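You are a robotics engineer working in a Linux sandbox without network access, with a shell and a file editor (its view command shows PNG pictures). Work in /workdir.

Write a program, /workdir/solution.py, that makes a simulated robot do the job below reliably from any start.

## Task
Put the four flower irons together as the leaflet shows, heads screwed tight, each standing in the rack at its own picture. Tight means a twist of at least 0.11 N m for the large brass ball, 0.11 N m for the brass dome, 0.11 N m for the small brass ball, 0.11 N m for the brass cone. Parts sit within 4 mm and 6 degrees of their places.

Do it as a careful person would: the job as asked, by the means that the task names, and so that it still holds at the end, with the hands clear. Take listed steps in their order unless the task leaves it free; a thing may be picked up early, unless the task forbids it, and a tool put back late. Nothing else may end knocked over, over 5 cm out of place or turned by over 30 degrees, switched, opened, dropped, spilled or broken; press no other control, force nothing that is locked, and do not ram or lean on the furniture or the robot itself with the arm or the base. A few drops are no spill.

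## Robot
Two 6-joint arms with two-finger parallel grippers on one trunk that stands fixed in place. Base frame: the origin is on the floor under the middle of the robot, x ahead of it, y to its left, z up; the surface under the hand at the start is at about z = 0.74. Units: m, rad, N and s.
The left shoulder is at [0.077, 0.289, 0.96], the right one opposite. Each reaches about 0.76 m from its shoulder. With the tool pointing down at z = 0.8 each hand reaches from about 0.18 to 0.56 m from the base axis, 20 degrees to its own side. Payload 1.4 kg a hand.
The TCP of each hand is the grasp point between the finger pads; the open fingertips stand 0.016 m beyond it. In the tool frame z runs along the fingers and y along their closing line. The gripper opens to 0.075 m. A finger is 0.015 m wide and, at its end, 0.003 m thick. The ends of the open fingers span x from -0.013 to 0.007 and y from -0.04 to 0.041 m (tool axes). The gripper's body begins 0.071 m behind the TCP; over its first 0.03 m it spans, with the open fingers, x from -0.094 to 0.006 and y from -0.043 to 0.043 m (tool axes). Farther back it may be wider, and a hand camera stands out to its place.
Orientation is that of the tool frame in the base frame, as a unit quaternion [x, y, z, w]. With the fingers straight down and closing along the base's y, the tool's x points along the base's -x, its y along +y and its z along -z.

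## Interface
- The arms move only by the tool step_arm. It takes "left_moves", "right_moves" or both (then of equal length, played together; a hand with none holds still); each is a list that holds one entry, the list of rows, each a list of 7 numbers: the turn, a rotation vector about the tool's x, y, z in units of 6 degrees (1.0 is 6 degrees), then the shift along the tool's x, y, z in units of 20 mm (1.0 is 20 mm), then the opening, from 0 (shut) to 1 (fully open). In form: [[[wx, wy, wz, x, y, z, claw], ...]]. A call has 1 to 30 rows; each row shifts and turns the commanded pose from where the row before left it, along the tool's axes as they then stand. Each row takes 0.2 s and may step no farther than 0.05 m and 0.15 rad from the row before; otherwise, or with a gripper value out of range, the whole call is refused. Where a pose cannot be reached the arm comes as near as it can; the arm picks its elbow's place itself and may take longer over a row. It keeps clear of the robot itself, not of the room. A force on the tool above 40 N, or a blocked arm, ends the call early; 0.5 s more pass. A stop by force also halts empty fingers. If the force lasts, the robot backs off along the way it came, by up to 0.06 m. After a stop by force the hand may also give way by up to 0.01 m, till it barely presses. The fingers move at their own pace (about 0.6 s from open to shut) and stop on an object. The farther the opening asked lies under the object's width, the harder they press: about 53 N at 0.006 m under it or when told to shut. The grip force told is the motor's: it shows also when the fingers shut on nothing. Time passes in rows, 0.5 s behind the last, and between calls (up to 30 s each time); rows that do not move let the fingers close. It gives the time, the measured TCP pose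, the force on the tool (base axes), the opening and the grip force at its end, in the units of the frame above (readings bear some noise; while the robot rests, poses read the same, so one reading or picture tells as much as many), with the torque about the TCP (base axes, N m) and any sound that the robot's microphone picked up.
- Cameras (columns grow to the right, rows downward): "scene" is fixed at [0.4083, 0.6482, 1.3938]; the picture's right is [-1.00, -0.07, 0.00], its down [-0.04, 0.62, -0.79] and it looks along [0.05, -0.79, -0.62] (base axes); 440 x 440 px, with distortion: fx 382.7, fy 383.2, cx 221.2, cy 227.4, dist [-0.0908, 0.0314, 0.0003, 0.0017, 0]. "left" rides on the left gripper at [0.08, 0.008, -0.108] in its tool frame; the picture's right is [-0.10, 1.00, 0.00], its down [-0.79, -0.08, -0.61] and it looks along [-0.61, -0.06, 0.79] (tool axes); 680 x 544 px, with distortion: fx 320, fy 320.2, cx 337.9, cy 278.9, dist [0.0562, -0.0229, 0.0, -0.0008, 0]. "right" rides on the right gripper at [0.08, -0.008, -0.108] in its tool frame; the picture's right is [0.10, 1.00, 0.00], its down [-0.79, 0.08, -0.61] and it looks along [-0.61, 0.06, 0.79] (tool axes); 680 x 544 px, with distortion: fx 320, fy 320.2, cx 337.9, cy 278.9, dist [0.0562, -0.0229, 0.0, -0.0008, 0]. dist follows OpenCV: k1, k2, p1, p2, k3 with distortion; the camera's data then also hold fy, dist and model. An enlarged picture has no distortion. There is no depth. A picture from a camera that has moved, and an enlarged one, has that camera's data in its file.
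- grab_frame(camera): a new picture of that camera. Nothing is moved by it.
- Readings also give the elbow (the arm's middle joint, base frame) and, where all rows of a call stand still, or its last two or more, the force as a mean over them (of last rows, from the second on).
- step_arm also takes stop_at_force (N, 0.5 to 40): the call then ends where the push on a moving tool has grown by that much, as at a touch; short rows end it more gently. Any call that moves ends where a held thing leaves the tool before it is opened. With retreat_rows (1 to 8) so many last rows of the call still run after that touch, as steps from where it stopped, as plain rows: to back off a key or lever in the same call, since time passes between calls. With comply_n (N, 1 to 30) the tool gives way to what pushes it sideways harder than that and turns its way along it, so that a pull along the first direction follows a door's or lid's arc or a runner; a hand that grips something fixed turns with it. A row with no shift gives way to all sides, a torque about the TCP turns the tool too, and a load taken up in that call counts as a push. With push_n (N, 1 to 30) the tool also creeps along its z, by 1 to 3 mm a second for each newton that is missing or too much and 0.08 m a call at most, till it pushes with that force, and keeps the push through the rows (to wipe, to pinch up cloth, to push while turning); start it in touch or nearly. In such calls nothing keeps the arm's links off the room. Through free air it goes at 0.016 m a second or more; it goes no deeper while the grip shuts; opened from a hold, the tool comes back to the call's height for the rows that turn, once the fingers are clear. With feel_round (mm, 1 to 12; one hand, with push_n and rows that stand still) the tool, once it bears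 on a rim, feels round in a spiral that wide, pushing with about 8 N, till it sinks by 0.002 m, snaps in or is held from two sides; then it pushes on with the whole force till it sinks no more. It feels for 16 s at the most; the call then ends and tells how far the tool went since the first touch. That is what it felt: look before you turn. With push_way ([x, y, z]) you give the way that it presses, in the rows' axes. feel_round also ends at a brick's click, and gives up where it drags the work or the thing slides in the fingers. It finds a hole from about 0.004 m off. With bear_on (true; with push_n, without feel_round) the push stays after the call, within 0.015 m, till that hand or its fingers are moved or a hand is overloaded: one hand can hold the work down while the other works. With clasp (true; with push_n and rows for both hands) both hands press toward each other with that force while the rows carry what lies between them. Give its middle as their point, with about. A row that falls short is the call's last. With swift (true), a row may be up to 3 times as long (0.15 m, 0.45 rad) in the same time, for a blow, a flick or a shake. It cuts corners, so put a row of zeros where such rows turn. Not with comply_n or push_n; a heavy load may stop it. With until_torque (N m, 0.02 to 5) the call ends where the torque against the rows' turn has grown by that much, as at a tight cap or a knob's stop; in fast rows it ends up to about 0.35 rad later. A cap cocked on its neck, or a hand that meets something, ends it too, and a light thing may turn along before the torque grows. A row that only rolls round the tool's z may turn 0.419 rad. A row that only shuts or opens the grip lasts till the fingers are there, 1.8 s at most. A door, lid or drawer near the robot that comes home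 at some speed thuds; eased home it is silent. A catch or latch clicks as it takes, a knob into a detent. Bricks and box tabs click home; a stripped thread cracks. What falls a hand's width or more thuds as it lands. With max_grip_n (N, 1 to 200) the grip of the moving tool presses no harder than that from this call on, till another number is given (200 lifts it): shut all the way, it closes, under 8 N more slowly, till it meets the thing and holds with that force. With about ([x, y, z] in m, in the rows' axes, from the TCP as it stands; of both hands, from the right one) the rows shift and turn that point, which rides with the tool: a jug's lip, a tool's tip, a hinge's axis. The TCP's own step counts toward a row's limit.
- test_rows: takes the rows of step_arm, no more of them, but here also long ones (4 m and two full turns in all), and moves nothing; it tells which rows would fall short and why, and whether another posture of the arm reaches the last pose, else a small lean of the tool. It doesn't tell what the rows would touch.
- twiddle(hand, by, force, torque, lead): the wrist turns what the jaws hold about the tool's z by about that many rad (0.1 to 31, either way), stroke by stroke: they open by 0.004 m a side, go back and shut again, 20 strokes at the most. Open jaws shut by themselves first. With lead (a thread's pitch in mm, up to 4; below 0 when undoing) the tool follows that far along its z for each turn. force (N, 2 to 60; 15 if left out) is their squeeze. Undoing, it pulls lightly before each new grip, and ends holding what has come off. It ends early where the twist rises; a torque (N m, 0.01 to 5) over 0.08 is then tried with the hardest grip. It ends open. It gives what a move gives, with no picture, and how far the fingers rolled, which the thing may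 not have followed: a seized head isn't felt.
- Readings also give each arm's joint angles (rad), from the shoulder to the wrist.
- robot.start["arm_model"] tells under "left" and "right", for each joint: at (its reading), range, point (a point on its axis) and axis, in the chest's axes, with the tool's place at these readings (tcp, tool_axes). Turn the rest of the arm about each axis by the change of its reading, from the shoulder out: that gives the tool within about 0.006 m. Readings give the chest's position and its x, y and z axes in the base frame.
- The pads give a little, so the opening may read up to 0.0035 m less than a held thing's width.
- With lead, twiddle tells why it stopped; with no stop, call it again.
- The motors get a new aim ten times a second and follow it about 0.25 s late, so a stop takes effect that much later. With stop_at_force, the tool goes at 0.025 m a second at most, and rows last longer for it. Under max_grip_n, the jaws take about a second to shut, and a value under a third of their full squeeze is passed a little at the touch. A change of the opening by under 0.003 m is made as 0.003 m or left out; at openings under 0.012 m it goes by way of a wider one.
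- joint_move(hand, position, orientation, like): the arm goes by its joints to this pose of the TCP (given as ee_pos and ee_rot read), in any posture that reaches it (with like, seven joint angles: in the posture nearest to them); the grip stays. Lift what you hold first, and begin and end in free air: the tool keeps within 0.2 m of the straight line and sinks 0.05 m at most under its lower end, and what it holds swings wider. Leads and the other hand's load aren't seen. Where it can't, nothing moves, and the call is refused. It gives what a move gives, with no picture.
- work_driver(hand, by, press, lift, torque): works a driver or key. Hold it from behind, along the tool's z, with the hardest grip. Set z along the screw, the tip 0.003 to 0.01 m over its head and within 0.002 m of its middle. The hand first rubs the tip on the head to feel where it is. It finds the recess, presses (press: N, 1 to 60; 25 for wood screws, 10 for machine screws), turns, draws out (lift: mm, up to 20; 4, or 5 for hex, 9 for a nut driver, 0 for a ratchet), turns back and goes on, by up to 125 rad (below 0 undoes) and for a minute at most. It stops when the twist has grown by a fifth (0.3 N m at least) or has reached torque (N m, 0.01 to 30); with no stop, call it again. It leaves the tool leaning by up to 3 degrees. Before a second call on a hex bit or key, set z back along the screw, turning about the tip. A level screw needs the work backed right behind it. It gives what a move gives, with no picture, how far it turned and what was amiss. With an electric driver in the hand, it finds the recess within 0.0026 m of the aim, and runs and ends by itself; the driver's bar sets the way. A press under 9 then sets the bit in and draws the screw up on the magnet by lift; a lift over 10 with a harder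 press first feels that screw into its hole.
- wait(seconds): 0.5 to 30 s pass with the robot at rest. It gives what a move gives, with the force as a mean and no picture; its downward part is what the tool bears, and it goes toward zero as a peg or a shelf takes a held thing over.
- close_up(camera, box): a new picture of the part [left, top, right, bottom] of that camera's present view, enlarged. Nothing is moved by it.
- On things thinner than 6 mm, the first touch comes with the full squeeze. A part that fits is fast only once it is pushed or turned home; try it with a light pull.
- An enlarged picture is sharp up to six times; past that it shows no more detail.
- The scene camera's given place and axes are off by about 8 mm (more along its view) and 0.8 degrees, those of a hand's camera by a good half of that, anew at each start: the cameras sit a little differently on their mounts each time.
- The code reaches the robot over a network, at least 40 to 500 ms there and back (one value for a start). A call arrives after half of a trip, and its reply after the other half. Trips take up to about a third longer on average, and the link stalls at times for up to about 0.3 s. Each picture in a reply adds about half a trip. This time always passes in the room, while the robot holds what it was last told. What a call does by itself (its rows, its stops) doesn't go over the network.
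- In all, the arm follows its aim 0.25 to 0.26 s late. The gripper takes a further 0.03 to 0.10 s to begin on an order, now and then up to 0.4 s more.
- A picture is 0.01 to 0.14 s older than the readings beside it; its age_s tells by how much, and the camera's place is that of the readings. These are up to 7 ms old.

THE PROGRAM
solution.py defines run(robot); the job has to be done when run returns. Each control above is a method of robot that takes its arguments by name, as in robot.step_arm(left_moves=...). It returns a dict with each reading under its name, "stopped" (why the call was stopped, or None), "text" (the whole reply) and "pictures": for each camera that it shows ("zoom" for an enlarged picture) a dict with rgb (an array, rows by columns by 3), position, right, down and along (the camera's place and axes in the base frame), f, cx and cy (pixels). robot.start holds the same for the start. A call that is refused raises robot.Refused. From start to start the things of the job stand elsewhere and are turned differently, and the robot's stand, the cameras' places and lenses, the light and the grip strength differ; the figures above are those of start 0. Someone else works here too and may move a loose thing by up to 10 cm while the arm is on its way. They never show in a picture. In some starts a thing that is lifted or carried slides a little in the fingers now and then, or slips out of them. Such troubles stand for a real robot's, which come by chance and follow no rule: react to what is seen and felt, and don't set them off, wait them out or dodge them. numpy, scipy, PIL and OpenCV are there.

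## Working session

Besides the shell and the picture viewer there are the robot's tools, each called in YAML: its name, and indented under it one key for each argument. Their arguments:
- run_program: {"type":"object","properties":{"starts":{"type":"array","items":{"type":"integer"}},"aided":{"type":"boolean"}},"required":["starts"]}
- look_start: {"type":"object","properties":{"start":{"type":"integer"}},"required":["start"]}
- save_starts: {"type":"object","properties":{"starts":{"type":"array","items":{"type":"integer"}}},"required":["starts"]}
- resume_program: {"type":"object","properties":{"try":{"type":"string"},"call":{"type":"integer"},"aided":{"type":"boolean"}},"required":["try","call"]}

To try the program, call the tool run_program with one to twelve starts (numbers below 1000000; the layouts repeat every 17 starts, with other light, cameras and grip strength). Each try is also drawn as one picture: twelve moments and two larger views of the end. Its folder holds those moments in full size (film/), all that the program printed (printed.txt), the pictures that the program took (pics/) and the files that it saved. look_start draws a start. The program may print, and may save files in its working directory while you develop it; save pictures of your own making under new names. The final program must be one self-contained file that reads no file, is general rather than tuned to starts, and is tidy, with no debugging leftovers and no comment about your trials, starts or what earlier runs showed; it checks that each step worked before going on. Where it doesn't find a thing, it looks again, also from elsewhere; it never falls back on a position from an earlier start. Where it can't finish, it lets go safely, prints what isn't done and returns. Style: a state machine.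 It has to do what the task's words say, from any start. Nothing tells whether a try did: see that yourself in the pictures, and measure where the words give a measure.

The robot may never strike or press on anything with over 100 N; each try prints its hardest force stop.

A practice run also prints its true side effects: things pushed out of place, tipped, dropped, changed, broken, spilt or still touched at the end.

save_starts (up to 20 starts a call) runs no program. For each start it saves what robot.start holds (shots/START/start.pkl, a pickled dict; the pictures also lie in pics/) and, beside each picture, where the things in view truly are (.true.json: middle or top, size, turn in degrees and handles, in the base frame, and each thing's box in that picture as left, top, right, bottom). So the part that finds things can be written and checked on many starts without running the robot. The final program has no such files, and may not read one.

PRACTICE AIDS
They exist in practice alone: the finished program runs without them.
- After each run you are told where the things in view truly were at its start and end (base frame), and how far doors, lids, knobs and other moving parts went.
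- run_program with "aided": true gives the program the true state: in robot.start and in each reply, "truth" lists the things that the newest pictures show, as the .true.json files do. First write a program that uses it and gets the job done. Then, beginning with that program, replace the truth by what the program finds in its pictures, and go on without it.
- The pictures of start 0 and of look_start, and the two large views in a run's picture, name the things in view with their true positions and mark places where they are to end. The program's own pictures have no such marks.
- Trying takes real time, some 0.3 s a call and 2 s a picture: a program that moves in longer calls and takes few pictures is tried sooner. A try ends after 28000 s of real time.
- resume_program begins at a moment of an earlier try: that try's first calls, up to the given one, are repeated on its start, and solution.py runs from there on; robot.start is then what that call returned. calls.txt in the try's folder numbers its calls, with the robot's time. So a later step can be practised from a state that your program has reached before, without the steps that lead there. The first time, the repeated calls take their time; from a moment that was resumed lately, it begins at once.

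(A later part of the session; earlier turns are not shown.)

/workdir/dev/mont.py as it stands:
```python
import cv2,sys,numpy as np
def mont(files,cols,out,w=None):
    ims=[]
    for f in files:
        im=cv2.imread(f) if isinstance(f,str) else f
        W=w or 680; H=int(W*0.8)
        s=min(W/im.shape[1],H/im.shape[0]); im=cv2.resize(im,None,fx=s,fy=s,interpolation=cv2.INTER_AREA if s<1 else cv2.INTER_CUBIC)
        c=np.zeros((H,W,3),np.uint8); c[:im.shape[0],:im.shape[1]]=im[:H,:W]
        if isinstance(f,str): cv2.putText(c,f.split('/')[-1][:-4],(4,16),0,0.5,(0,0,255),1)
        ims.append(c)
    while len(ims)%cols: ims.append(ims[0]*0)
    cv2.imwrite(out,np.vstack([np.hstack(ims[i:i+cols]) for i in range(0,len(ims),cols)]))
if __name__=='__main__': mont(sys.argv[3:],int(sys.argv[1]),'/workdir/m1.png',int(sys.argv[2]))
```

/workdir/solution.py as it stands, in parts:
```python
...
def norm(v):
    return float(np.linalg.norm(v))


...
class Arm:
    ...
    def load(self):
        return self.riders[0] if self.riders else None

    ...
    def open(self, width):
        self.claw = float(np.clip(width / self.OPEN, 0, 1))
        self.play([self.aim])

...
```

run_program:
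  starts: [85,86,87,88,89]

```text
start 85: the program ran to its end; ended at 2289 s after 1174 calls; force stops 0; side effects: none; picture: runs/046_start85/film.png
truly, at the start (base frame, m): iron rack middle [0.597, -0.013, 0.764], turned -89.0 degrees; iron handle middle [0.459, 0.218, 0.757], turned -102.0 degrees; heat guard middle [0.338, -0.24, 0.757], turned 10.0 degrees; iron handle middle [0.448, 0.164, 0.757], turned -102.0 degrees; heat guard middle [0.622, -0.266, 0.757], turned -33.0 degrees; iron handle middle [0.438, 0.113, 0.757], turned -102.0 degrees; heat guard middle [0.601, -0.37, 0.757], turned 88.0 degrees; iron handle middle [0.427, 0.059, 0.757], turned -102.0 degrees; heat guard middle [0.493, -0.368, 0.757], turned 124.0 degrees; large brass ball middle [0.434, -0.181, 0.762], turned 20.0 degrees; brass dome middle [0.505, -0.037, 0.755], turned 98.0 degrees; small brass ball middle [0.349, -0.168, 0.749], turned 114.0 degrees; brass cone middle [0.4, -0.013, 0.749], turned -152.0 degrees; handle rest middle [0.422, 0.143, 0.745], turned -102.0 degrees; peg board middle [0.435, -0.178, 0.748], turned -84.0 degrees; stem sleeve middle [0.364, 0.35, 0.759], turned -90.0 degrees
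truly, at the end (base frame, m): iron rack middle [0.597, -0.013, 0.764], turned -89.0 degrees; iron handle middle [0.599, -0.119, 0.822], turned -142.0 degrees; heat guard middle [0.595, 0.092, 0.869], turned 56.0 degrees; iron handle middle [0.598, -0.049, 0.822], turned -100.0 degrees; heat guard middle [0.599, -0.118, 0.869], turned -5.0 degrees; iron handle middle [0.597, 0.022, 0.822], turned -96.0 degrees; heat guard middle [0.597, 0.022, 0.869], turned 146.0 degrees; iron handle middle [0.595, 0.091, 0.822], turned -162.0 degrees; heat guard middle [0.599, -0.049, 0.869], turned -179.0 degrees; large brass ball middle [0.595, 0.091, 0.907], turned 144.0 degrees; brass dome middle [0.597, 0.022, 0.901], turned 88.0 degrees; small brass ball middle [0.598, -0.049, 0.901], turned 158.0 degrees; brass cone middle [0.599, -0.119, 0.907], turned -166.0 degrees; stem sleeve middle [0.364, 0.35, 0.759], turned -90.0 degrees; flower heart middle [0.364, 0.4, 0.756], turned -90.0 degrees; small parts board middle [0.364, 0.475, 0.747], turned -90.0 degrees
handle for the large brass ball: the cameras do not see the handle at its seat
All four irons stand in the rack.

start 86: the program ran to its end; ended at 2267 s after 1315 calls; force stops 0; side effects: none; picture: runs/046_start86/film.png
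truly, at the start (base frame, m): iron rack middle [0.507, 0.149, 0.764], turned -48.0 degrees; iron handle middle [0.231, 0.224, 0.757], turned -53.0 degrees; heat guard middle [0.607, -0.074, 0.757], turned 16.0 degrees; iron handle middle [0.264, 0.18, 0.757], turned -53.0 degrees; heat guard middle [0.423, 0.083, 0.757], turned -153.0 degrees; iron handle middle [0.295, 0.139, 0.757], turned -53.0 degrees; heat guard middle [0.459, 0.023, 0.757], turned -116.0 degrees; iron handle middle [0.329, 0.095, 0.757], turned -53.0 degrees; heat guard middle [0.705, -0.127, 0.757], turned 109.0 degrees; large brass ball middle [0.558, -0.229, 0.754], turned 51.0 degrees; brass dome middle [0.471, -0.131, 0.755], turned -108.0 degrees; small brass ball middle [0.601, -0.323, 0.749], turned -92.0 degrees; brass cone middle [0.375, 0.012, 0.749], turned 8.0 degrees; handle rest middle [0.263, 0.147, 0.745], turned -53.0 degrees; leaf sprig middle [0.144, 0.363, 0.746], turned -45.0 degrees; leaf sprig middle [0.191, 0.41, 0.746], turned -45.0 degrees
truly, at the end (base frame, m): iron rack middle [0.507, 0.149, 0.764], turned -48.0 degrees; iron handle middle [0.437, 0.227, 0.822], turned -96.0 degrees; heat guard middle [0.531, 0.124, 0.869], turned 18.0 degrees; iron handle middle [0.578, 0.071, 0.822], turned -103.0 degrees; heat guard middle [0.484, 0.175, 0.869], turned -153.0 degrees; iron handle middle [0.531, 0.123, 0.822], turned -127.0 degrees; heat guard middle [0.437, 0.227, 0.869], turned -117.0 degrees; iron handle middle [0.484, 0.175, 0.822], turned -116.0 degrees; heat guard middle [0.578, 0.072, 0.869], turned 109.0 degrees; large brass ball middle [0.437, 0.227, 0.907], turned 150.0 degrees; brass dome middle [0.484, 0.175, 0.901], turned -62.0 degrees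; small brass ball middle [0.531, 0.123, 0.901], turned 158.0 degrees; brass cone middle [0.578, 0.071, 0.907], turned -179.0 degrees; leaflet middle [0.643, 0.293, 0.873], turned -52.0 degrees; peg board middle [0.55, -0.1, 0.748], turned -45.0 degrees
handle for the small brass ball: the handle is no longer where it lay
All four irons stand in the rack.

start 87: the program ran to its end; ended at 2150 s after 1250 calls; force stops 0; side effects: none; picture: runs/046_start87/film.png
truly, at the start (base frame, m): iron rack middle [0.6, -0.061, 0.764], turned -99.0 degrees; iron handle middle [0.449, 0.218, 0.757], turned -96.0 degrees; heat guard middle [0.328, -0.191, 0.757], turned -119.0 degrees; iron handle middle [0.443, 0.164, 0.757], turned -96.0 degrees; heat guard middle [0.321, 0.048, 0.757], turned -167.0 degrees; iron handle middle [0.438, 0.112, 0.757], turned -96.0 degrees; heat guard middle [0.378, -0.043, 0.757], turned 42.0 degrees; iron handle middle [0.433, 0.057, 0.757], turned -96.0 degrees; heat guard middle [0.564, -0.283, 0.757], turned -65.0 degrees; large brass ball middle [0.383, -0.11, 0.754], turned 135.0 degrees; brass dome middle [0.529, -0.44, 0.755], turned -28.0 degrees; small brass ball middle [0.37, -0.217, 0.749], turned -160.0 degrees; brass cone middle [0.455, -0.004, 0.749], turned -17.0 degrees; calyx middle [0.364, 0.45, 0.754], turned -90.0 degrees; flower heart middle [0.364, 0.4, 0.756], turned -90.0 degrees; stem sleeve middle [0.364, 0.5, 0.759], turned -90.0 degrees
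truly, at the end (base frame, m): iron rack middle [0.6, -0.061, 0.764], turned -99.0 degrees; iron handle middle [0.583, -0.164, 0.822], turned -137.0 degrees; heat guard middle [0.584, -0.164, 0.869], turned -147.0 degrees; iron handle middle [0.595, -0.094, 0.822], turned -124.0 degrees; heat guard middle [0.595, -0.095, 0.869], turned 139.0 degrees; iron handle middle [0.607, -0.026, 0.822], turned -159.0 degrees; heat guard middle [0.617, 0.043, 0.869], turned 98.0 degrees; iron handle middle [0.617, 0.044, 0.822], turned -129.0 degrees; heat guard middle [0.607, -0.025, 0.869], turned -58.0 degrees; large brass ball middle [0.617, 0.044, 0.907], turned -178.0 degrees; brass dome middle [0.607, -0.026, 0.901], turned 6.0 degrees; small brass ball middle [0.595, -0.094, 0.901], turned 163.0 degrees; brass cone middle [0.583, -0.164, 0.907], turned 179.0 degrees; stem sleeve middle [0.364, 0.35, 0.759], turned -90.0 degrees; small parts board middle [0.364, 0.475, 0.747], turned -90.0 degrees; leaf sprig middle [0.443, 0.405, 0.746], turned -90.0 degrees
All four irons stand in the rack.

start 88: the program ran to its end; ended at 2272 s after 1161 calls; force stops 0; side effects: none; picture: runs/046_start88/film.png
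truly, at the start (base frame, m): iron rack middle [0.563, -0.016, 0.764], turned -86.0 degrees; iron handle middle [0.377, 0.276, 0.757], turned -76.0 degrees; heat guard middle [0.411, 0.02, 0.757], turned -171.0 degrees; iron handle middle [0.39, 0.223, 0.757], turned -76.0 degrees; heat guard middle [0.267, 0.128, 0.757], turned -63.0 degrees; iron handle middle [0.403, 0.173, 0.757], turned -76.0 degrees; heat guard middle [0.308, -0.354, 0.757], turned -25.0 degrees; iron handle middle [0.416, 0.119, 0.757], turned -76.0 degrees; heat guard middle [0.548, -0.217, 0.757], turned 147.0 degrees; large brass ball middle [0.471, -0.07, 0.754], turned 70.0 degrees; brass dome middle [0.318, -0.284, 0.755], turned -65.0 degrees; small brass ball middle [0.282, -0.178, 0.749], turned -158.0 degrees; brass cone middle [0.294, -0.04, 0.749], turned 43.0 degrees; handle rest middle [0.376, 0.193, 0.745], turned -76.0 degrees; peg board middle [0.418, -0.16, 0.748], turned -90.0 degrees; stem sleeve middle [0.314, 0.4, 0.759], turned -90.0 degrees
truly, at the end (base frame, m): iron rack middle [0.563, -0.016, 0.764], turned -86.0 degrees; iron handle middle [0.569, -0.122, 0.822], turned -117.0 degrees; heat guard middle [0.557, 0.089, 0.869], turned -175.0 degrees; iron handle middle [0.565, -0.051, 0.822], turned -119.0 degrees; heat guard middle [0.565, -0.051, 0.869], turned -108.0 degrees; iron handle middle [0.561, 0.018, 0.822], turned -103.0 degrees; heat guard middle [0.569, -0.121, 0.869], turned 76.0 degrees; iron handle middle [0.557, 0.089, 0.822], turned -170.0 degrees; heat guard middle [0.562, 0.018, 0.869], turned -176.0 degrees; large brass ball middle [0.557, 0.089, 0.907], turned 140.0 degrees; brass dome middle [0.561, 0.018, 0.901], turned 18.0 degrees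; small brass ball middle [0.565, -0.051, 0.901], turned -145.0 degrees; brass cone middle [0.569, -0.122, 0.907], turned 147.0 degrees; stem sleeve middle [0.314, 0.4, 0.759], turned -90.0 degrees; flower heart middle [0.314, 0.45, 0.756], turned -90.0 degrees; leaf sprig middle [0.393, 0.455, 0.746], turned -90.0 degrees
All four irons stand in the rack.

start 89: the program ran to its end; ended at 2113 s after 1216 calls; force stops 0; side effects: none; picture: runs/046_start89/film.png
truly, at the start (base frame, m): iron rack middle [0.561, 0.019, 0.764], turned -89.0 degrees; iron handle middle [0.379, 0.311, 0.757], turned -90.0 degrees; heat guard middle [0.481, 0.16, 0.757], turned 179.0 degrees; iron handle middle [0.379, 0.256, 0.757], turned -90.0 degrees; heat guard middle [0.276, 0.232, 0.757], turned 79.0 degrees; iron handle middle [0.379, 0.204, 0.757], turned -90.0 degrees; heat guard middle [0.34, -0.104, 0.757], turned -177.0 degrees; iron handle middle [0.379, 0.149, 0.757], turned -90.0 degrees; heat guard middle [0.295, -0.28, 0.757], turned 15.0 degrees; large brass ball middle [0.528, 0.243, 0.754], turned -31.0 degrees; brass dome middle [0.488, -0.107, 0.754], turned -41.0 degrees; small brass ball middle [0.421, 0.035, 0.749], turned -95.0 degrees; brass cone middle [0.572, -0.291, 0.749], turned -57.0 degrees; peg board middle [0.418, -0.11, 0.748], turned -90.0 degrees; handle rest middle [0.358, 0.23, 0.745], turned -90.0 degrees; stem sleeve middle [0.314, 0.45, 0.759], turned -90.0 degrees
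truly, at the end (base frame, m): iron rack middle [0.561, 0.019, 0.764], turned -89.0 degrees; iron handle middle [0.559, 0.124, 0.822], turned -82.0 degrees; heat guard middle [0.563, -0.086, 0.869], turned 163.0 degrees; iron handle middle [0.563, -0.087, 0.822], turned -137.0 degrees; heat guard middle [0.562, -0.017, 0.869], turned 20.0 degrees; iron handle middle [0.561, -0.016, 0.822], turned -148.0 degrees; heat guard middle [0.559, 0.124, 0.869], turned -150.0 degrees; iron handle middle [0.561, 0.053, 0.822], turned -111.0 degrees; heat guard middle [0.561, 0.053, 0.869], turned 55.0 degrees; large brass ball middle [0.559, 0.124, 0.907], turned -175.0 degrees; brass dome middle [0.561, 0.053, 0.901], turned 89.0 degrees; small brass ball middle [0.561, -0.016, 0.901], turned 172.0 degrees; brass cone middle [0.563, -0.087, 0.907], turned 154.0 degrees; stem sleeve middle [0.314, 0.45, 0.759], turned -90.0 degrees; flower heart middle [0.314, 0.5, 0.756], turned -90.0 degrees; handle rest middle [0.358, 0.23, 0.745], turned -90.0 degrees
All four irons stand in the rack.
```

```bash
cd /workdir && for d in runs/045_start* runs/046_start*; do cmp -s solution.py $d/solution.py && echo -n "same " || echo -n "DIFF($d) "; done; echo; grep -v "^All four" runs/04[56]_start*/printed.txt; python3 - <<'E'
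import glob,re,sys,cv2,json
import numpy as np
sys.path.insert(0,'dev')
from mont import mont
num=lambda f:int(re.findall(r'pics/(\d+)_',f)[0])
full=[]
for s in range(85,90):
    fs=sorted(glob.glob('runs/046_start%d/pics/*.png'%s),key=num)
    f=[f for f in fs if 'zoom' not in f][-1]; im=cv2.imread(f)[::-1,::-1].copy(); cv2.putText(im,'start %d'%s,(10,40),0,1.3,(0,0,255),3); full.append(im)
mont(full,3,'/workdir/m2.png',560)
out=[]
for run in ('045_start74','045_start76','045_start77','045_start81','046_start86'):
    fs=[f for f in sorted(glob.glob('runs/%s/pics/*.png'%run),key=num) if num(f)>0]
    z=['zoom' in f for f in fs]
    hits=[i for i in range(12,len(fs)) if not z[i] and all(z[i-8:i])]
    print(run,[fs[i].split('/')[-1] for i in hits])
    i=hits[0]; im=cv2.imread(fs[i-1]); cv2.putText(im,run[4:]+' '+fs[i-1].split('/')[-1],(10,40),0,1.1,(0,0,255),3); out.append(im)
mont(out,3,'/workdir/m1.png',480)
E
```

```text
same same same same same same same same same same same same same same same same same 
runs/045_start73/printed.txt:setting the brass cone on: the left camera finds no view
runs/045_start74/printed.txt:setting the brass cone on: the brass cone is no longer where it lay
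runs/045_start76/printed.txt:setting the brass dome on: the brass dome is no longer where it lay
runs/045_start77/printed.txt:guard for the brass dome: the guard is no longer where it lay
runs/045_start81/printed.txt:guard for the large brass ball: the guard is no longer where it lay
runs/046_start85/printed.txt:handle for the large brass ball: the cameras do not see the handle at its seat
runs/046_start86/printed.txt:handle for the small brass ball: the handle is no longer where it lay
045_start74 ['070_right.png', '083_right.png', '097_right.png', '111_right.png', '1003_right.png', '1037_right.png', '1253_left.png']
045_start76 ['072_right.png', '085_right.png', '639_left.png', '665_right.png', '1291_right.png']
045_start77 ['074_right.png', '088_right.png', '308_right.png', '335_right.png', '1249_right.png']
045_start81 ['070_right.png', '084_right.png', '285_left.png', '317_right.png', '1232_right.png']
046_start86 ['072_right.png', '088_left.png', '102_left.png', '113_left.png', '257_left.png', '281_right.png', '1357_left.png']
```

View /workdir/m2.png

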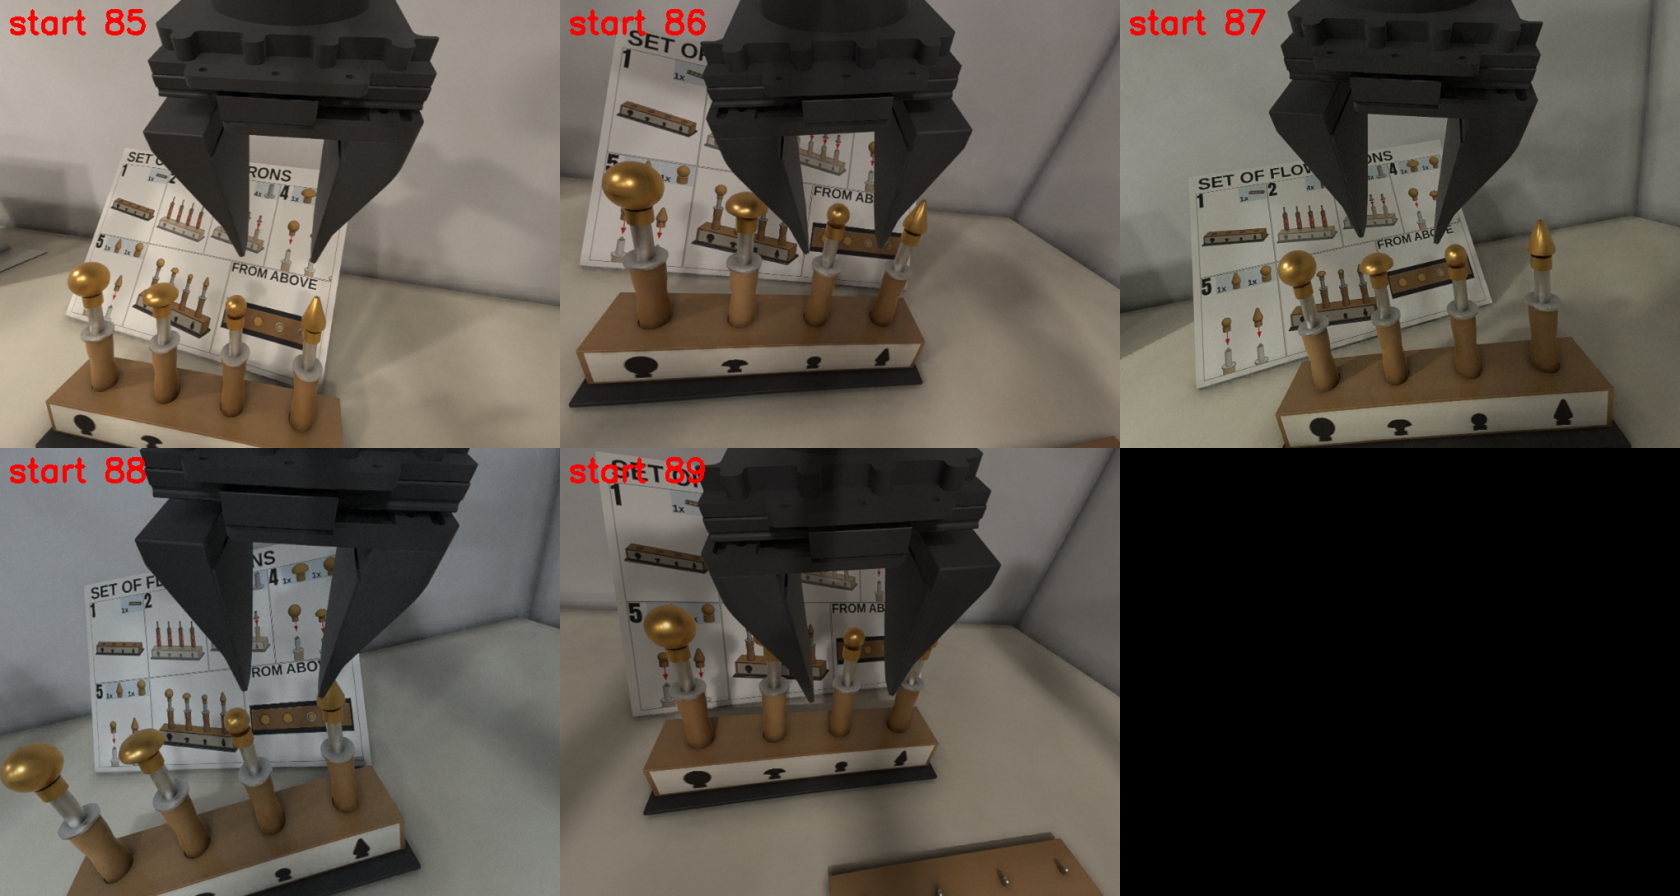

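View /workdir/m1.png

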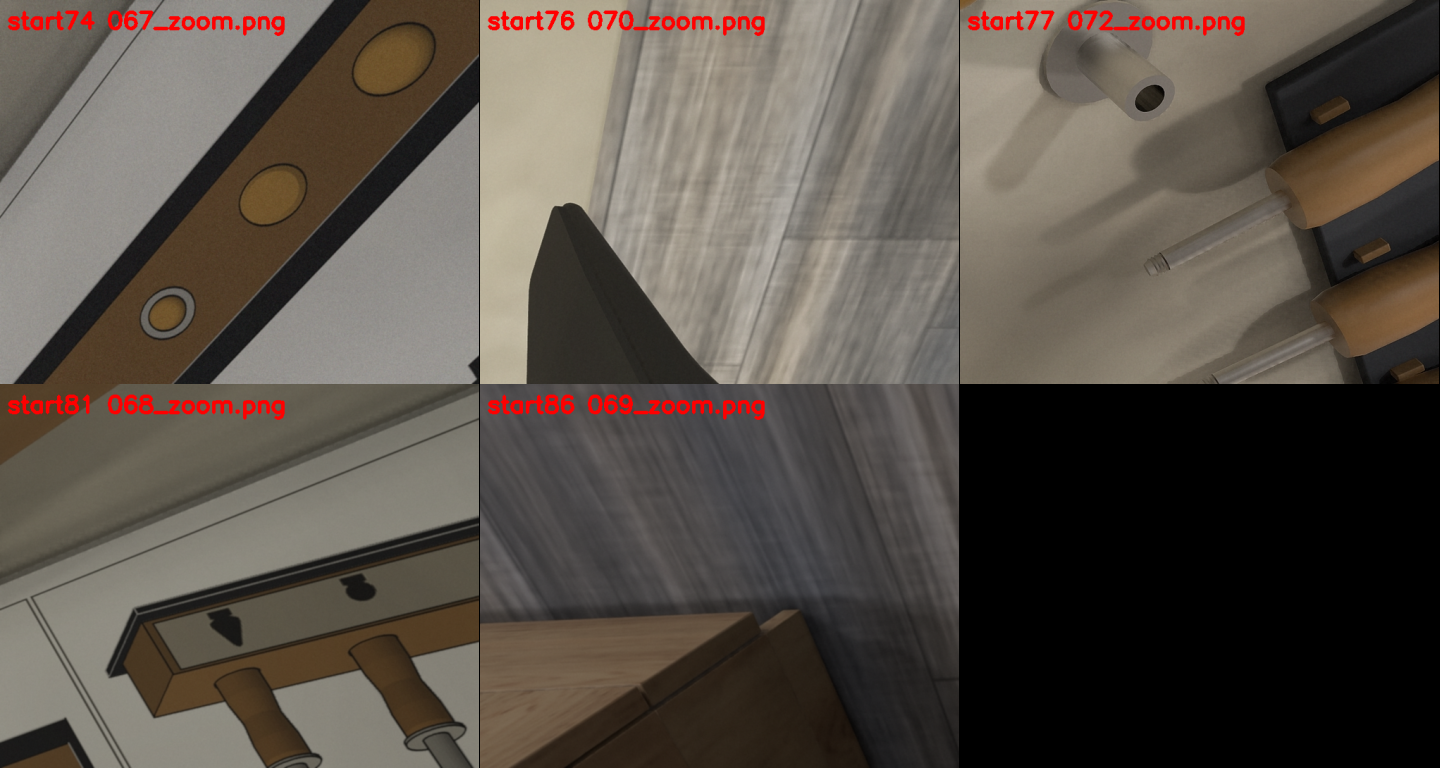

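```bash
cd /workdir && python3 - <<'E'
import glob,re,sys,cv2
sys.path.insert(0,'dev')
from mont import mont
num=lambda f:int(re.findall(r'pics/(\d+)_',f)[0])
out=[]
for run,n in (('045_start74',1003),('045_start76',639),('045_start77',308),('045_start81',285),('046_start86',257)):
    f=[f for f in sorted(glob.glob('runs/%s/pics/*.png'%run),key=num) if num(f)<n][-1]
    im=cv2.imread(f); cv2.putText(im,run[4:]+' '+f.split('/')[-1],(10,40),0,1.1,(0,0,255),3); out.append(im)
mont(out,3,'/workdir/m1.png',480)
E
```

```text
(no output)
```

View /workdir/m1.png

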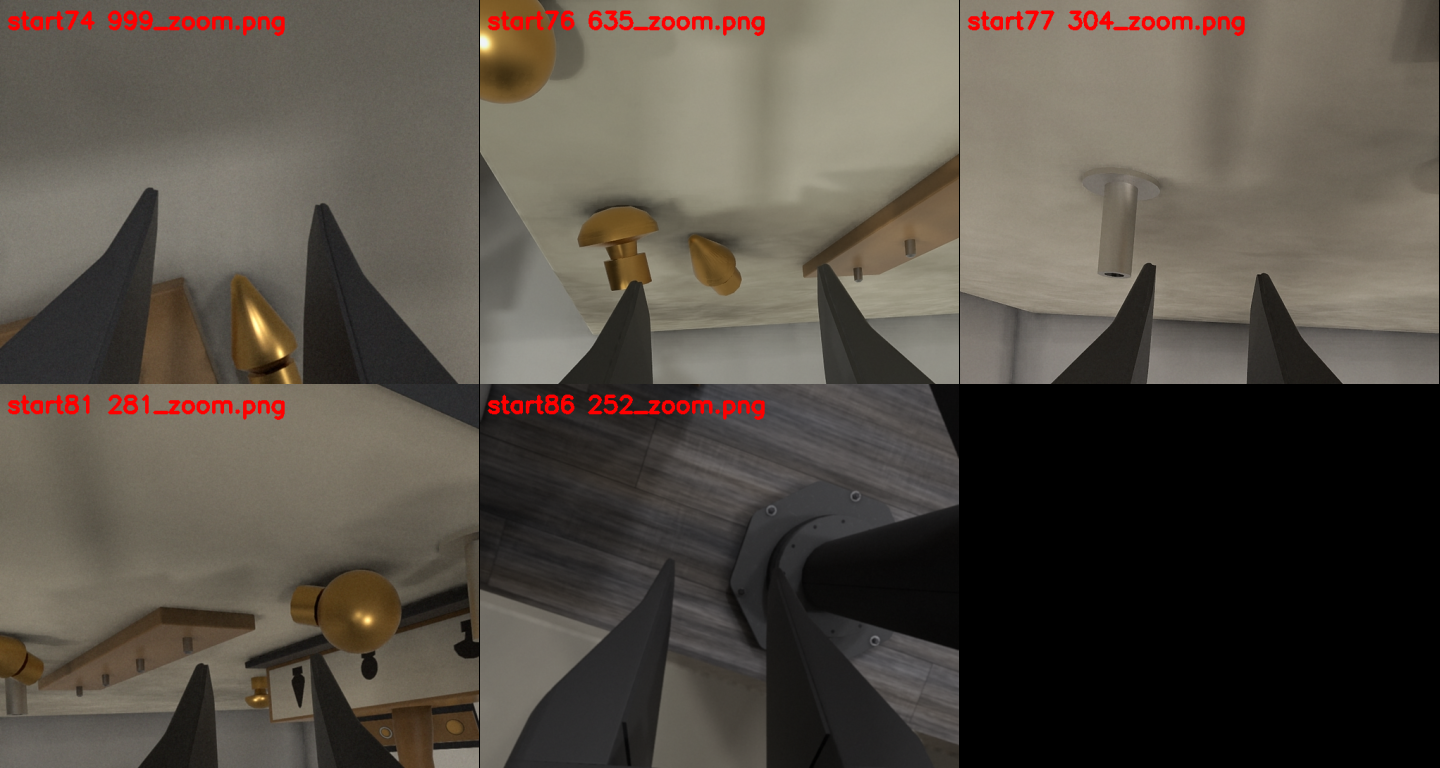

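```bash
cd /workdir && python3 - <<'E'
import glob,re,sys,cv2,json
import numpy as np
sys.path.insert(0,'dev')
from mont import mont
num=lambda f:int(re.findall(r'pics/(\d+)_',f)[0])
fs=sorted(glob.glob('runs/046_start86/pics/*.png'),key=num)
def hit(f):
    j=json.load(open(f[:-3]+'json')); h,w=cv2.imread(f).shape[:2]
    d=np.array(j['along'])+np.array(j['right'])*(w/2-j['cx'])/j['f']+np.array(j['down'])*(h/2-j['cy'])/j['f']
    p=np.array(j['position']); return p+d*(0.752-p[2])/d[2]
goal=hit('runs/046_start86/pics/252_zoom.png'); print('aimed at',goal.round(3))
near=[f for f in fs if 'zoom' in f and num(f)<=252 and np.linalg.norm(hit(f)-goal)<0.06]
for f in near: print(f,hit(f).round(3))
mont(near[:9],3,'/workdir/m1.png',480)
E
grep -n "class Table" -A62 solution.py
```

```text
aimed at [ 0.258 -0.126  0.752]
runs/046_start86/pics/054_zoom.png [ 0.241 -0.144  0.752]
runs/046_start86/pics/056_zoom.png [ 0.239 -0.129  0.752]
runs/046_start86/pics/057_zoom.png [ 0.241 -0.15   0.752]
runs/046_start86/pics/058_zoom.png [ 0.242 -0.152  0.752]
runs/046_start86/pics/066_zoom.png [ 0.284 -0.09   0.752]
runs/046_start86/pics/067_zoom.png [ 0.236 -0.108  0.752]
runs/046_start86/pics/068_zoom.png [ 0.287 -0.074  0.752]
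runs/046_start86/pics/069_zoom.png [ 0.202 -0.132  0.752]
runs/046_start86/pics/166_zoom.png [ 0.252 -0.132  0.752]
runs/046_start86/pics/252_zoom.png [ 0.258 -0.126  0.752]
1261:class Table:
1262-    """Where the table has been seen bare. The rest counts as boards or, behind the rack, as the leaning leaflet."""
1263-
1264-    CELL, BOARD, PEGS, SLOPE, TALLEST = 0.005, 0.008, 0.017, 1.5, 0.3
1265-
1266-    def __init__(self):
1267-        x, y = np.meshgrid(np.arange(0.15, 1.0, self.CELL), np.arange(-0.8, 0.8, self.CELL), indexing="ij")
1268-        self.cells = np.dstack([x, y, TABLE_Z + 0 * x])
1269-        self.bare, self.proven = np.zeros(x.shape, bool), np.zeros(x.shape, np.uint8)
1270-
1271-    def index(self, points):
1272-        place = np.rint((points[..., :2] - self.cells[0, 0, :2]) / self.CELL).astype(int)
1273-        return tuple(np.moveaxis(np.clip(place, 0, np.array(self.bare.shape) - 1), -1, 0))
1274-
1275-    def learn(self, picture):
1276-        way = self.cells - picture.pose.p
1277-        steep = (np.linalg.norm(way, axis=2) < 0.6) & (unit(way)[..., 2] < -0.55)
1278-        self.bare |= steep & picture.shows(self.cells) & (sample(picture.bare(), picture.project(self.cells)) > 0.9)
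1279-
1280-    def under(self, things, margin):
1281-        mask = np.zeros(self.bare.shape, np.uint8)
1282-        for thing in things:
1283-            mask[self.index(thing.pose.at(thing.shape.skin))] = 1
1284-        return cv2.dilate(mask, disc(1 + 2 * round(margin / self.CELL))) > 0
1285-
1286-    def prove(self, things):
1287-        """The floor can look like the table; what lies between things that stand on the table is table."""
1288-        cv2.fillConvexPoly(self.proven, cv2.convexHull(cv2.findNonZero(self.proven | self.under(things, 0))), 1)
1289-
1290-    @staticmethod
1291-    def behind(rack, points):
1292-        return rack.pose.local(points)[..., 1] * np.sign(rack.pose.R[0, 1]) > 0.06 if rack else points[..., 0] > 0.6
1293-
1294-    def heights(self, rack, things):
1295-        taken = cv2.morphologyEx(np.uint8(~self.bare), cv2.MORPH_OPEN, disc(4))
1296-        tall = taken * (self.behind(rack, self.cells) & ~self.under(things, 0.02))
1297-        tall = cv2.morphologyEx(tall, cv2.MORPH_CLOSE, disc(27))
1298-        tall = cv2.morphologyEx(tall, cv2.MORPH_OPEN, disc(13)) > self.proven
1299-        rows = np.arange(len(tall))[:, None]
1300-        run = (rows - np.maximum.accumulate(np.where(tall, -1, rows))) * self.CELL
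1301-        boards = taken * np.where(self.under(things, 0.025), self.BOARD, self.PEGS)
1302-        return np.maximum(boards, np.minimum(self.SLOPE * run, self.TALLEST))
1303-
1304-
1305-class Space:
1306-    """What an arm has to keep clear of: the table and what lies on it, the other arm and the robot's trunk."""
1307-
1308-    FAR, TRUNK, SHOULDER = 0.05, np.array([0.18, 0.43, 0.89]), (0.08, 1.05)
1309-
1310-    def __init__(self, bench, arm, without=()):
1311-        self.arm, self.table, self.heights = arm, bench.table, bench.heights()
1312-        clutter = (bench.table.cells + UP * self.heights[..., None])[self.heights > 0]
1313-        carried = arm.load.family() if arm.load else []
1314-        skins = [thing.pose.at(thing.shape.skin) for thing in bench.things if thing not in [*without, *carried]]
1315-        if bench.other(arm) not in without:
1316-            skins.append(Balls(bench.other(arm)).skin)
1317-        self.tree = cKDTree(np.concatenate([clutter, *skins]), 64, compact_nodes=False, balanced_tree=False)
1318-        self.bases = np.array([one.chain.base for one in bench.arms])
1319-        self.cargo = np.concatenate([np.zeros((0, 3))] + [
1320-            arm.pose.local(thing.pose.at(thing.shape.surface(8 * MM))) for thing in carried])
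1321-
1322-    def gaps(self, centres, radii, far):
1323-        """The least gap of each row of balls."""
```

View /workdir/m1.png

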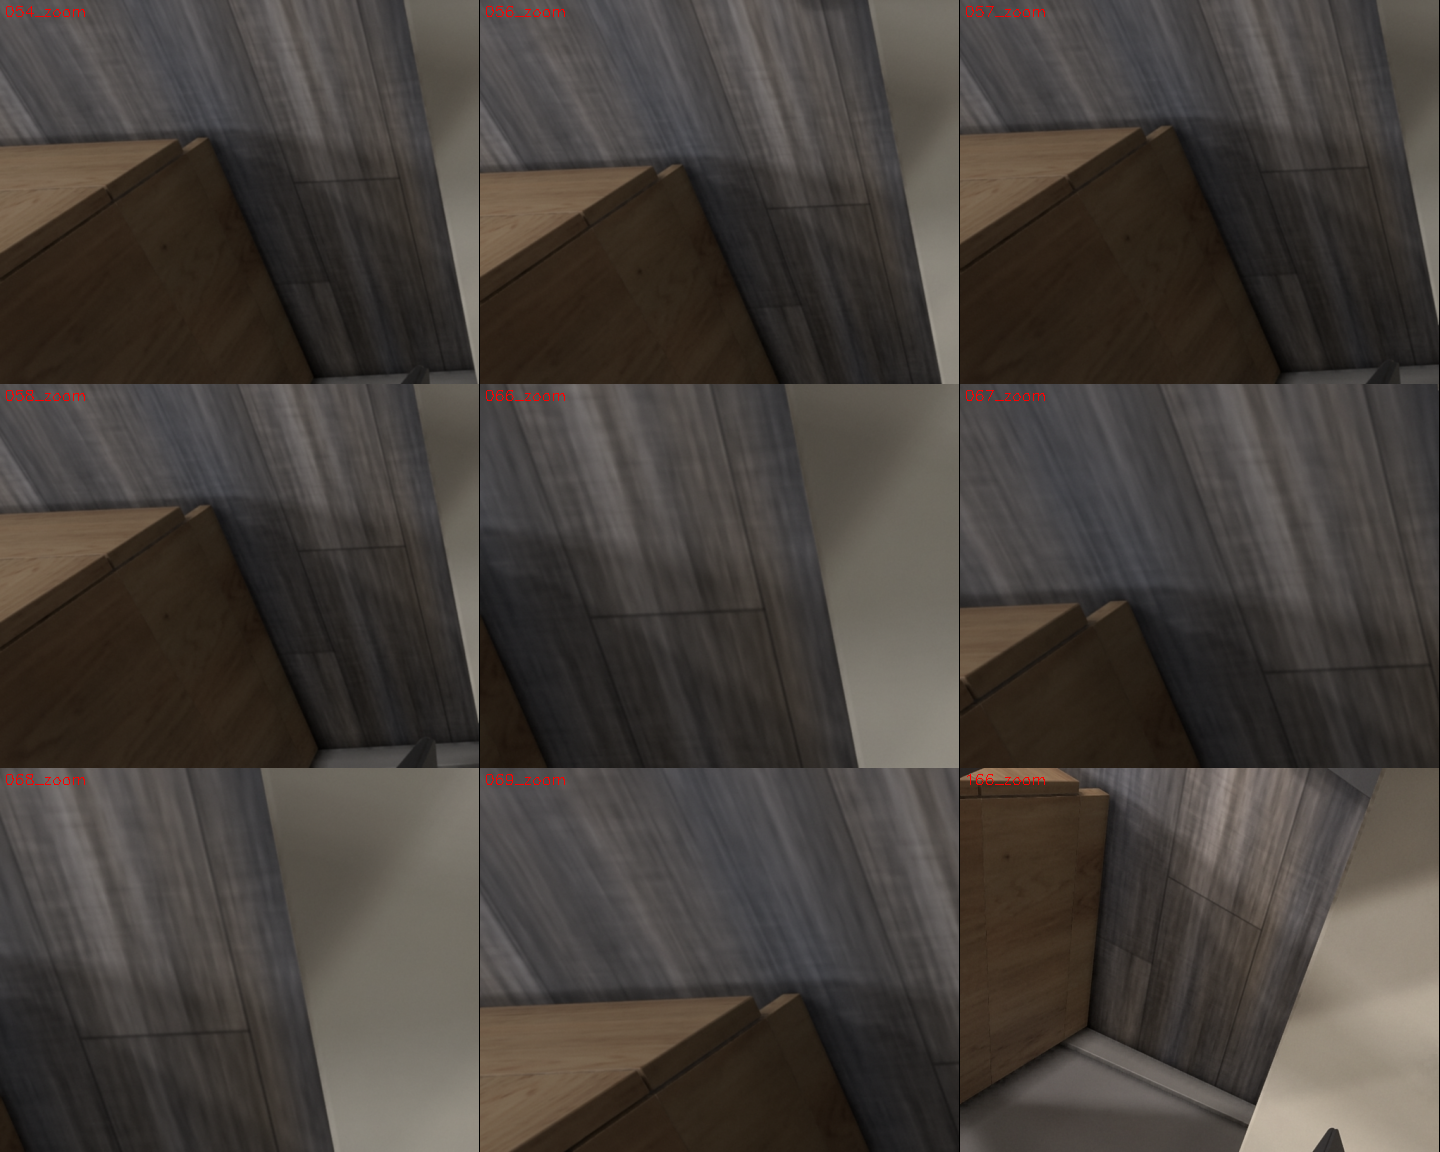

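```bash
cd /workdir && python3 - <<'E'
import glob,re,sys,cv2,json
import numpy as np
sys.path.insert(0,'dev')
from mont import mont
num=lambda f:int(re.findall(r'pics/(\d+)_',f)[0])
fs=sorted(glob.glob('runs/046_start86/pics/*.png'),key=num)
print([f.split('/')[-1][:-4] for f in fs if 45<num(f)<300 and 'zoom' not in f])
sel=[f for f in fs if 158<num(f)<178]+[f for f in fs if 240<num(f)<260]
print([f.split('/')[-1][:-4] for f in sel])
mont(sel[:16],4,'/workdir/m1.png',380)
E
echo; for r in runs/036_* runs/039_* runs/043_* runs/044_*; do [ -f $r/log.txt ] && grep -h "CHECK" $r/log.txt | awk -v r=$r '{s=$0; sub(/.*err \[/,"",s); sub(/\].*/,"",s); split(s,e," "); if (e[1]^2+e[2]^2>900) print r, substr($0,1,130)}' | head -2; done
```

```text
['048_right', '050_right', '053_right', '072_right', '088_left', '102_left', '113_left', '117_left', '125_left', '133_right', '136_right', '142_right', '148_right', '152_left', '158_left', '168_left', '178_left', '188_left', '198_left', '201_left', '210_left', '257_left', '281_right', '284_right']
['159_zoom', '161_zoom', '162_zoom', '163_zoom', '164_zoom', '165_zoom', '166_zoom', '168_left', '169_zoom', '171_zoom', '172_zoom', '173_zoom', '174_zoom', '175_zoom', '176_zoom', '245_zoom', '246_zoom', '252_zoom', '257_left']

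runs/036_start31  124  240.7 CHECK brass cone mid [ 465.2 -427.4  752.1] tilt 79 head -90 err [-139.2 -120.9    3.1] true tilt 110 yaw -75.0
runs/036_start31  462  835.8 CHECK brass cone mid [ 465.2 -427.4  752.1] tilt 79 head -90 err [-139.2 -120.9    3.1] true tilt 110 yaw -75.0
runs/039_start55  151  234.8 CHECK brass dome mid [507.5 242.8 759.8] tilt 56 head -119 err [ 31.1 348.    5.8] true tilt 161 yaw -41.0
runs/039_start55  503  798.4 CHECK brass dome mid [507.5 242.8 759.8] tilt 56 head -119 err [ 31.1 348.    5.8] true tilt 161 yaw -41.0
runs/039_start56  675 1152.8 CHECK handle mid [ 254.5 -327.6  757.9] tilt 91 head 92 err [-280.2 -251.   -64.1] true tilt 1 yaw -132.0
runs/043_start61  622 1068.3 CHECK guard mid [227.7 -12.6 752.8] tilt 102 head 179 err [-53.3  93.  -25.2] true tilt 0 yaw -177.0
runs/043_start61 1423 2227.0 CHECK guard mid [237.6 407.5 750.9] tilt 103 head 179 err [-237.4  370.     1.9] true tilt 103 yaw 18.0
runs/044_start65  652  933.7 CHECK guard mid [ 223.1 -140.   753.5] tilt 103 head -0 err [-87.7  35.3 -23.5] true tilt 0 yaw 113.0
runs/044_start65  680  973.1 CHECK guard mid [ 223.1 -140.   753.5] tilt 103 head -0 err [-87.7  35.3 -23.5] true tilt 0 yaw 113.0
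runs/044_start68 2664 4091.3 CHECK guard mid [ 244.5 -434.7  762.2] tilt 107 head 89 err [ -86.9 -191.6  -15.8] true tilt 0 yaw 8.0
runs/044_start72 2498 4065.3 CHECK handle mid [ 498.8 -102.9  780.1] tilt 114 head -25 err [ -3.3 -43.  -23.8] true tilt 96 yaw -74.0
```

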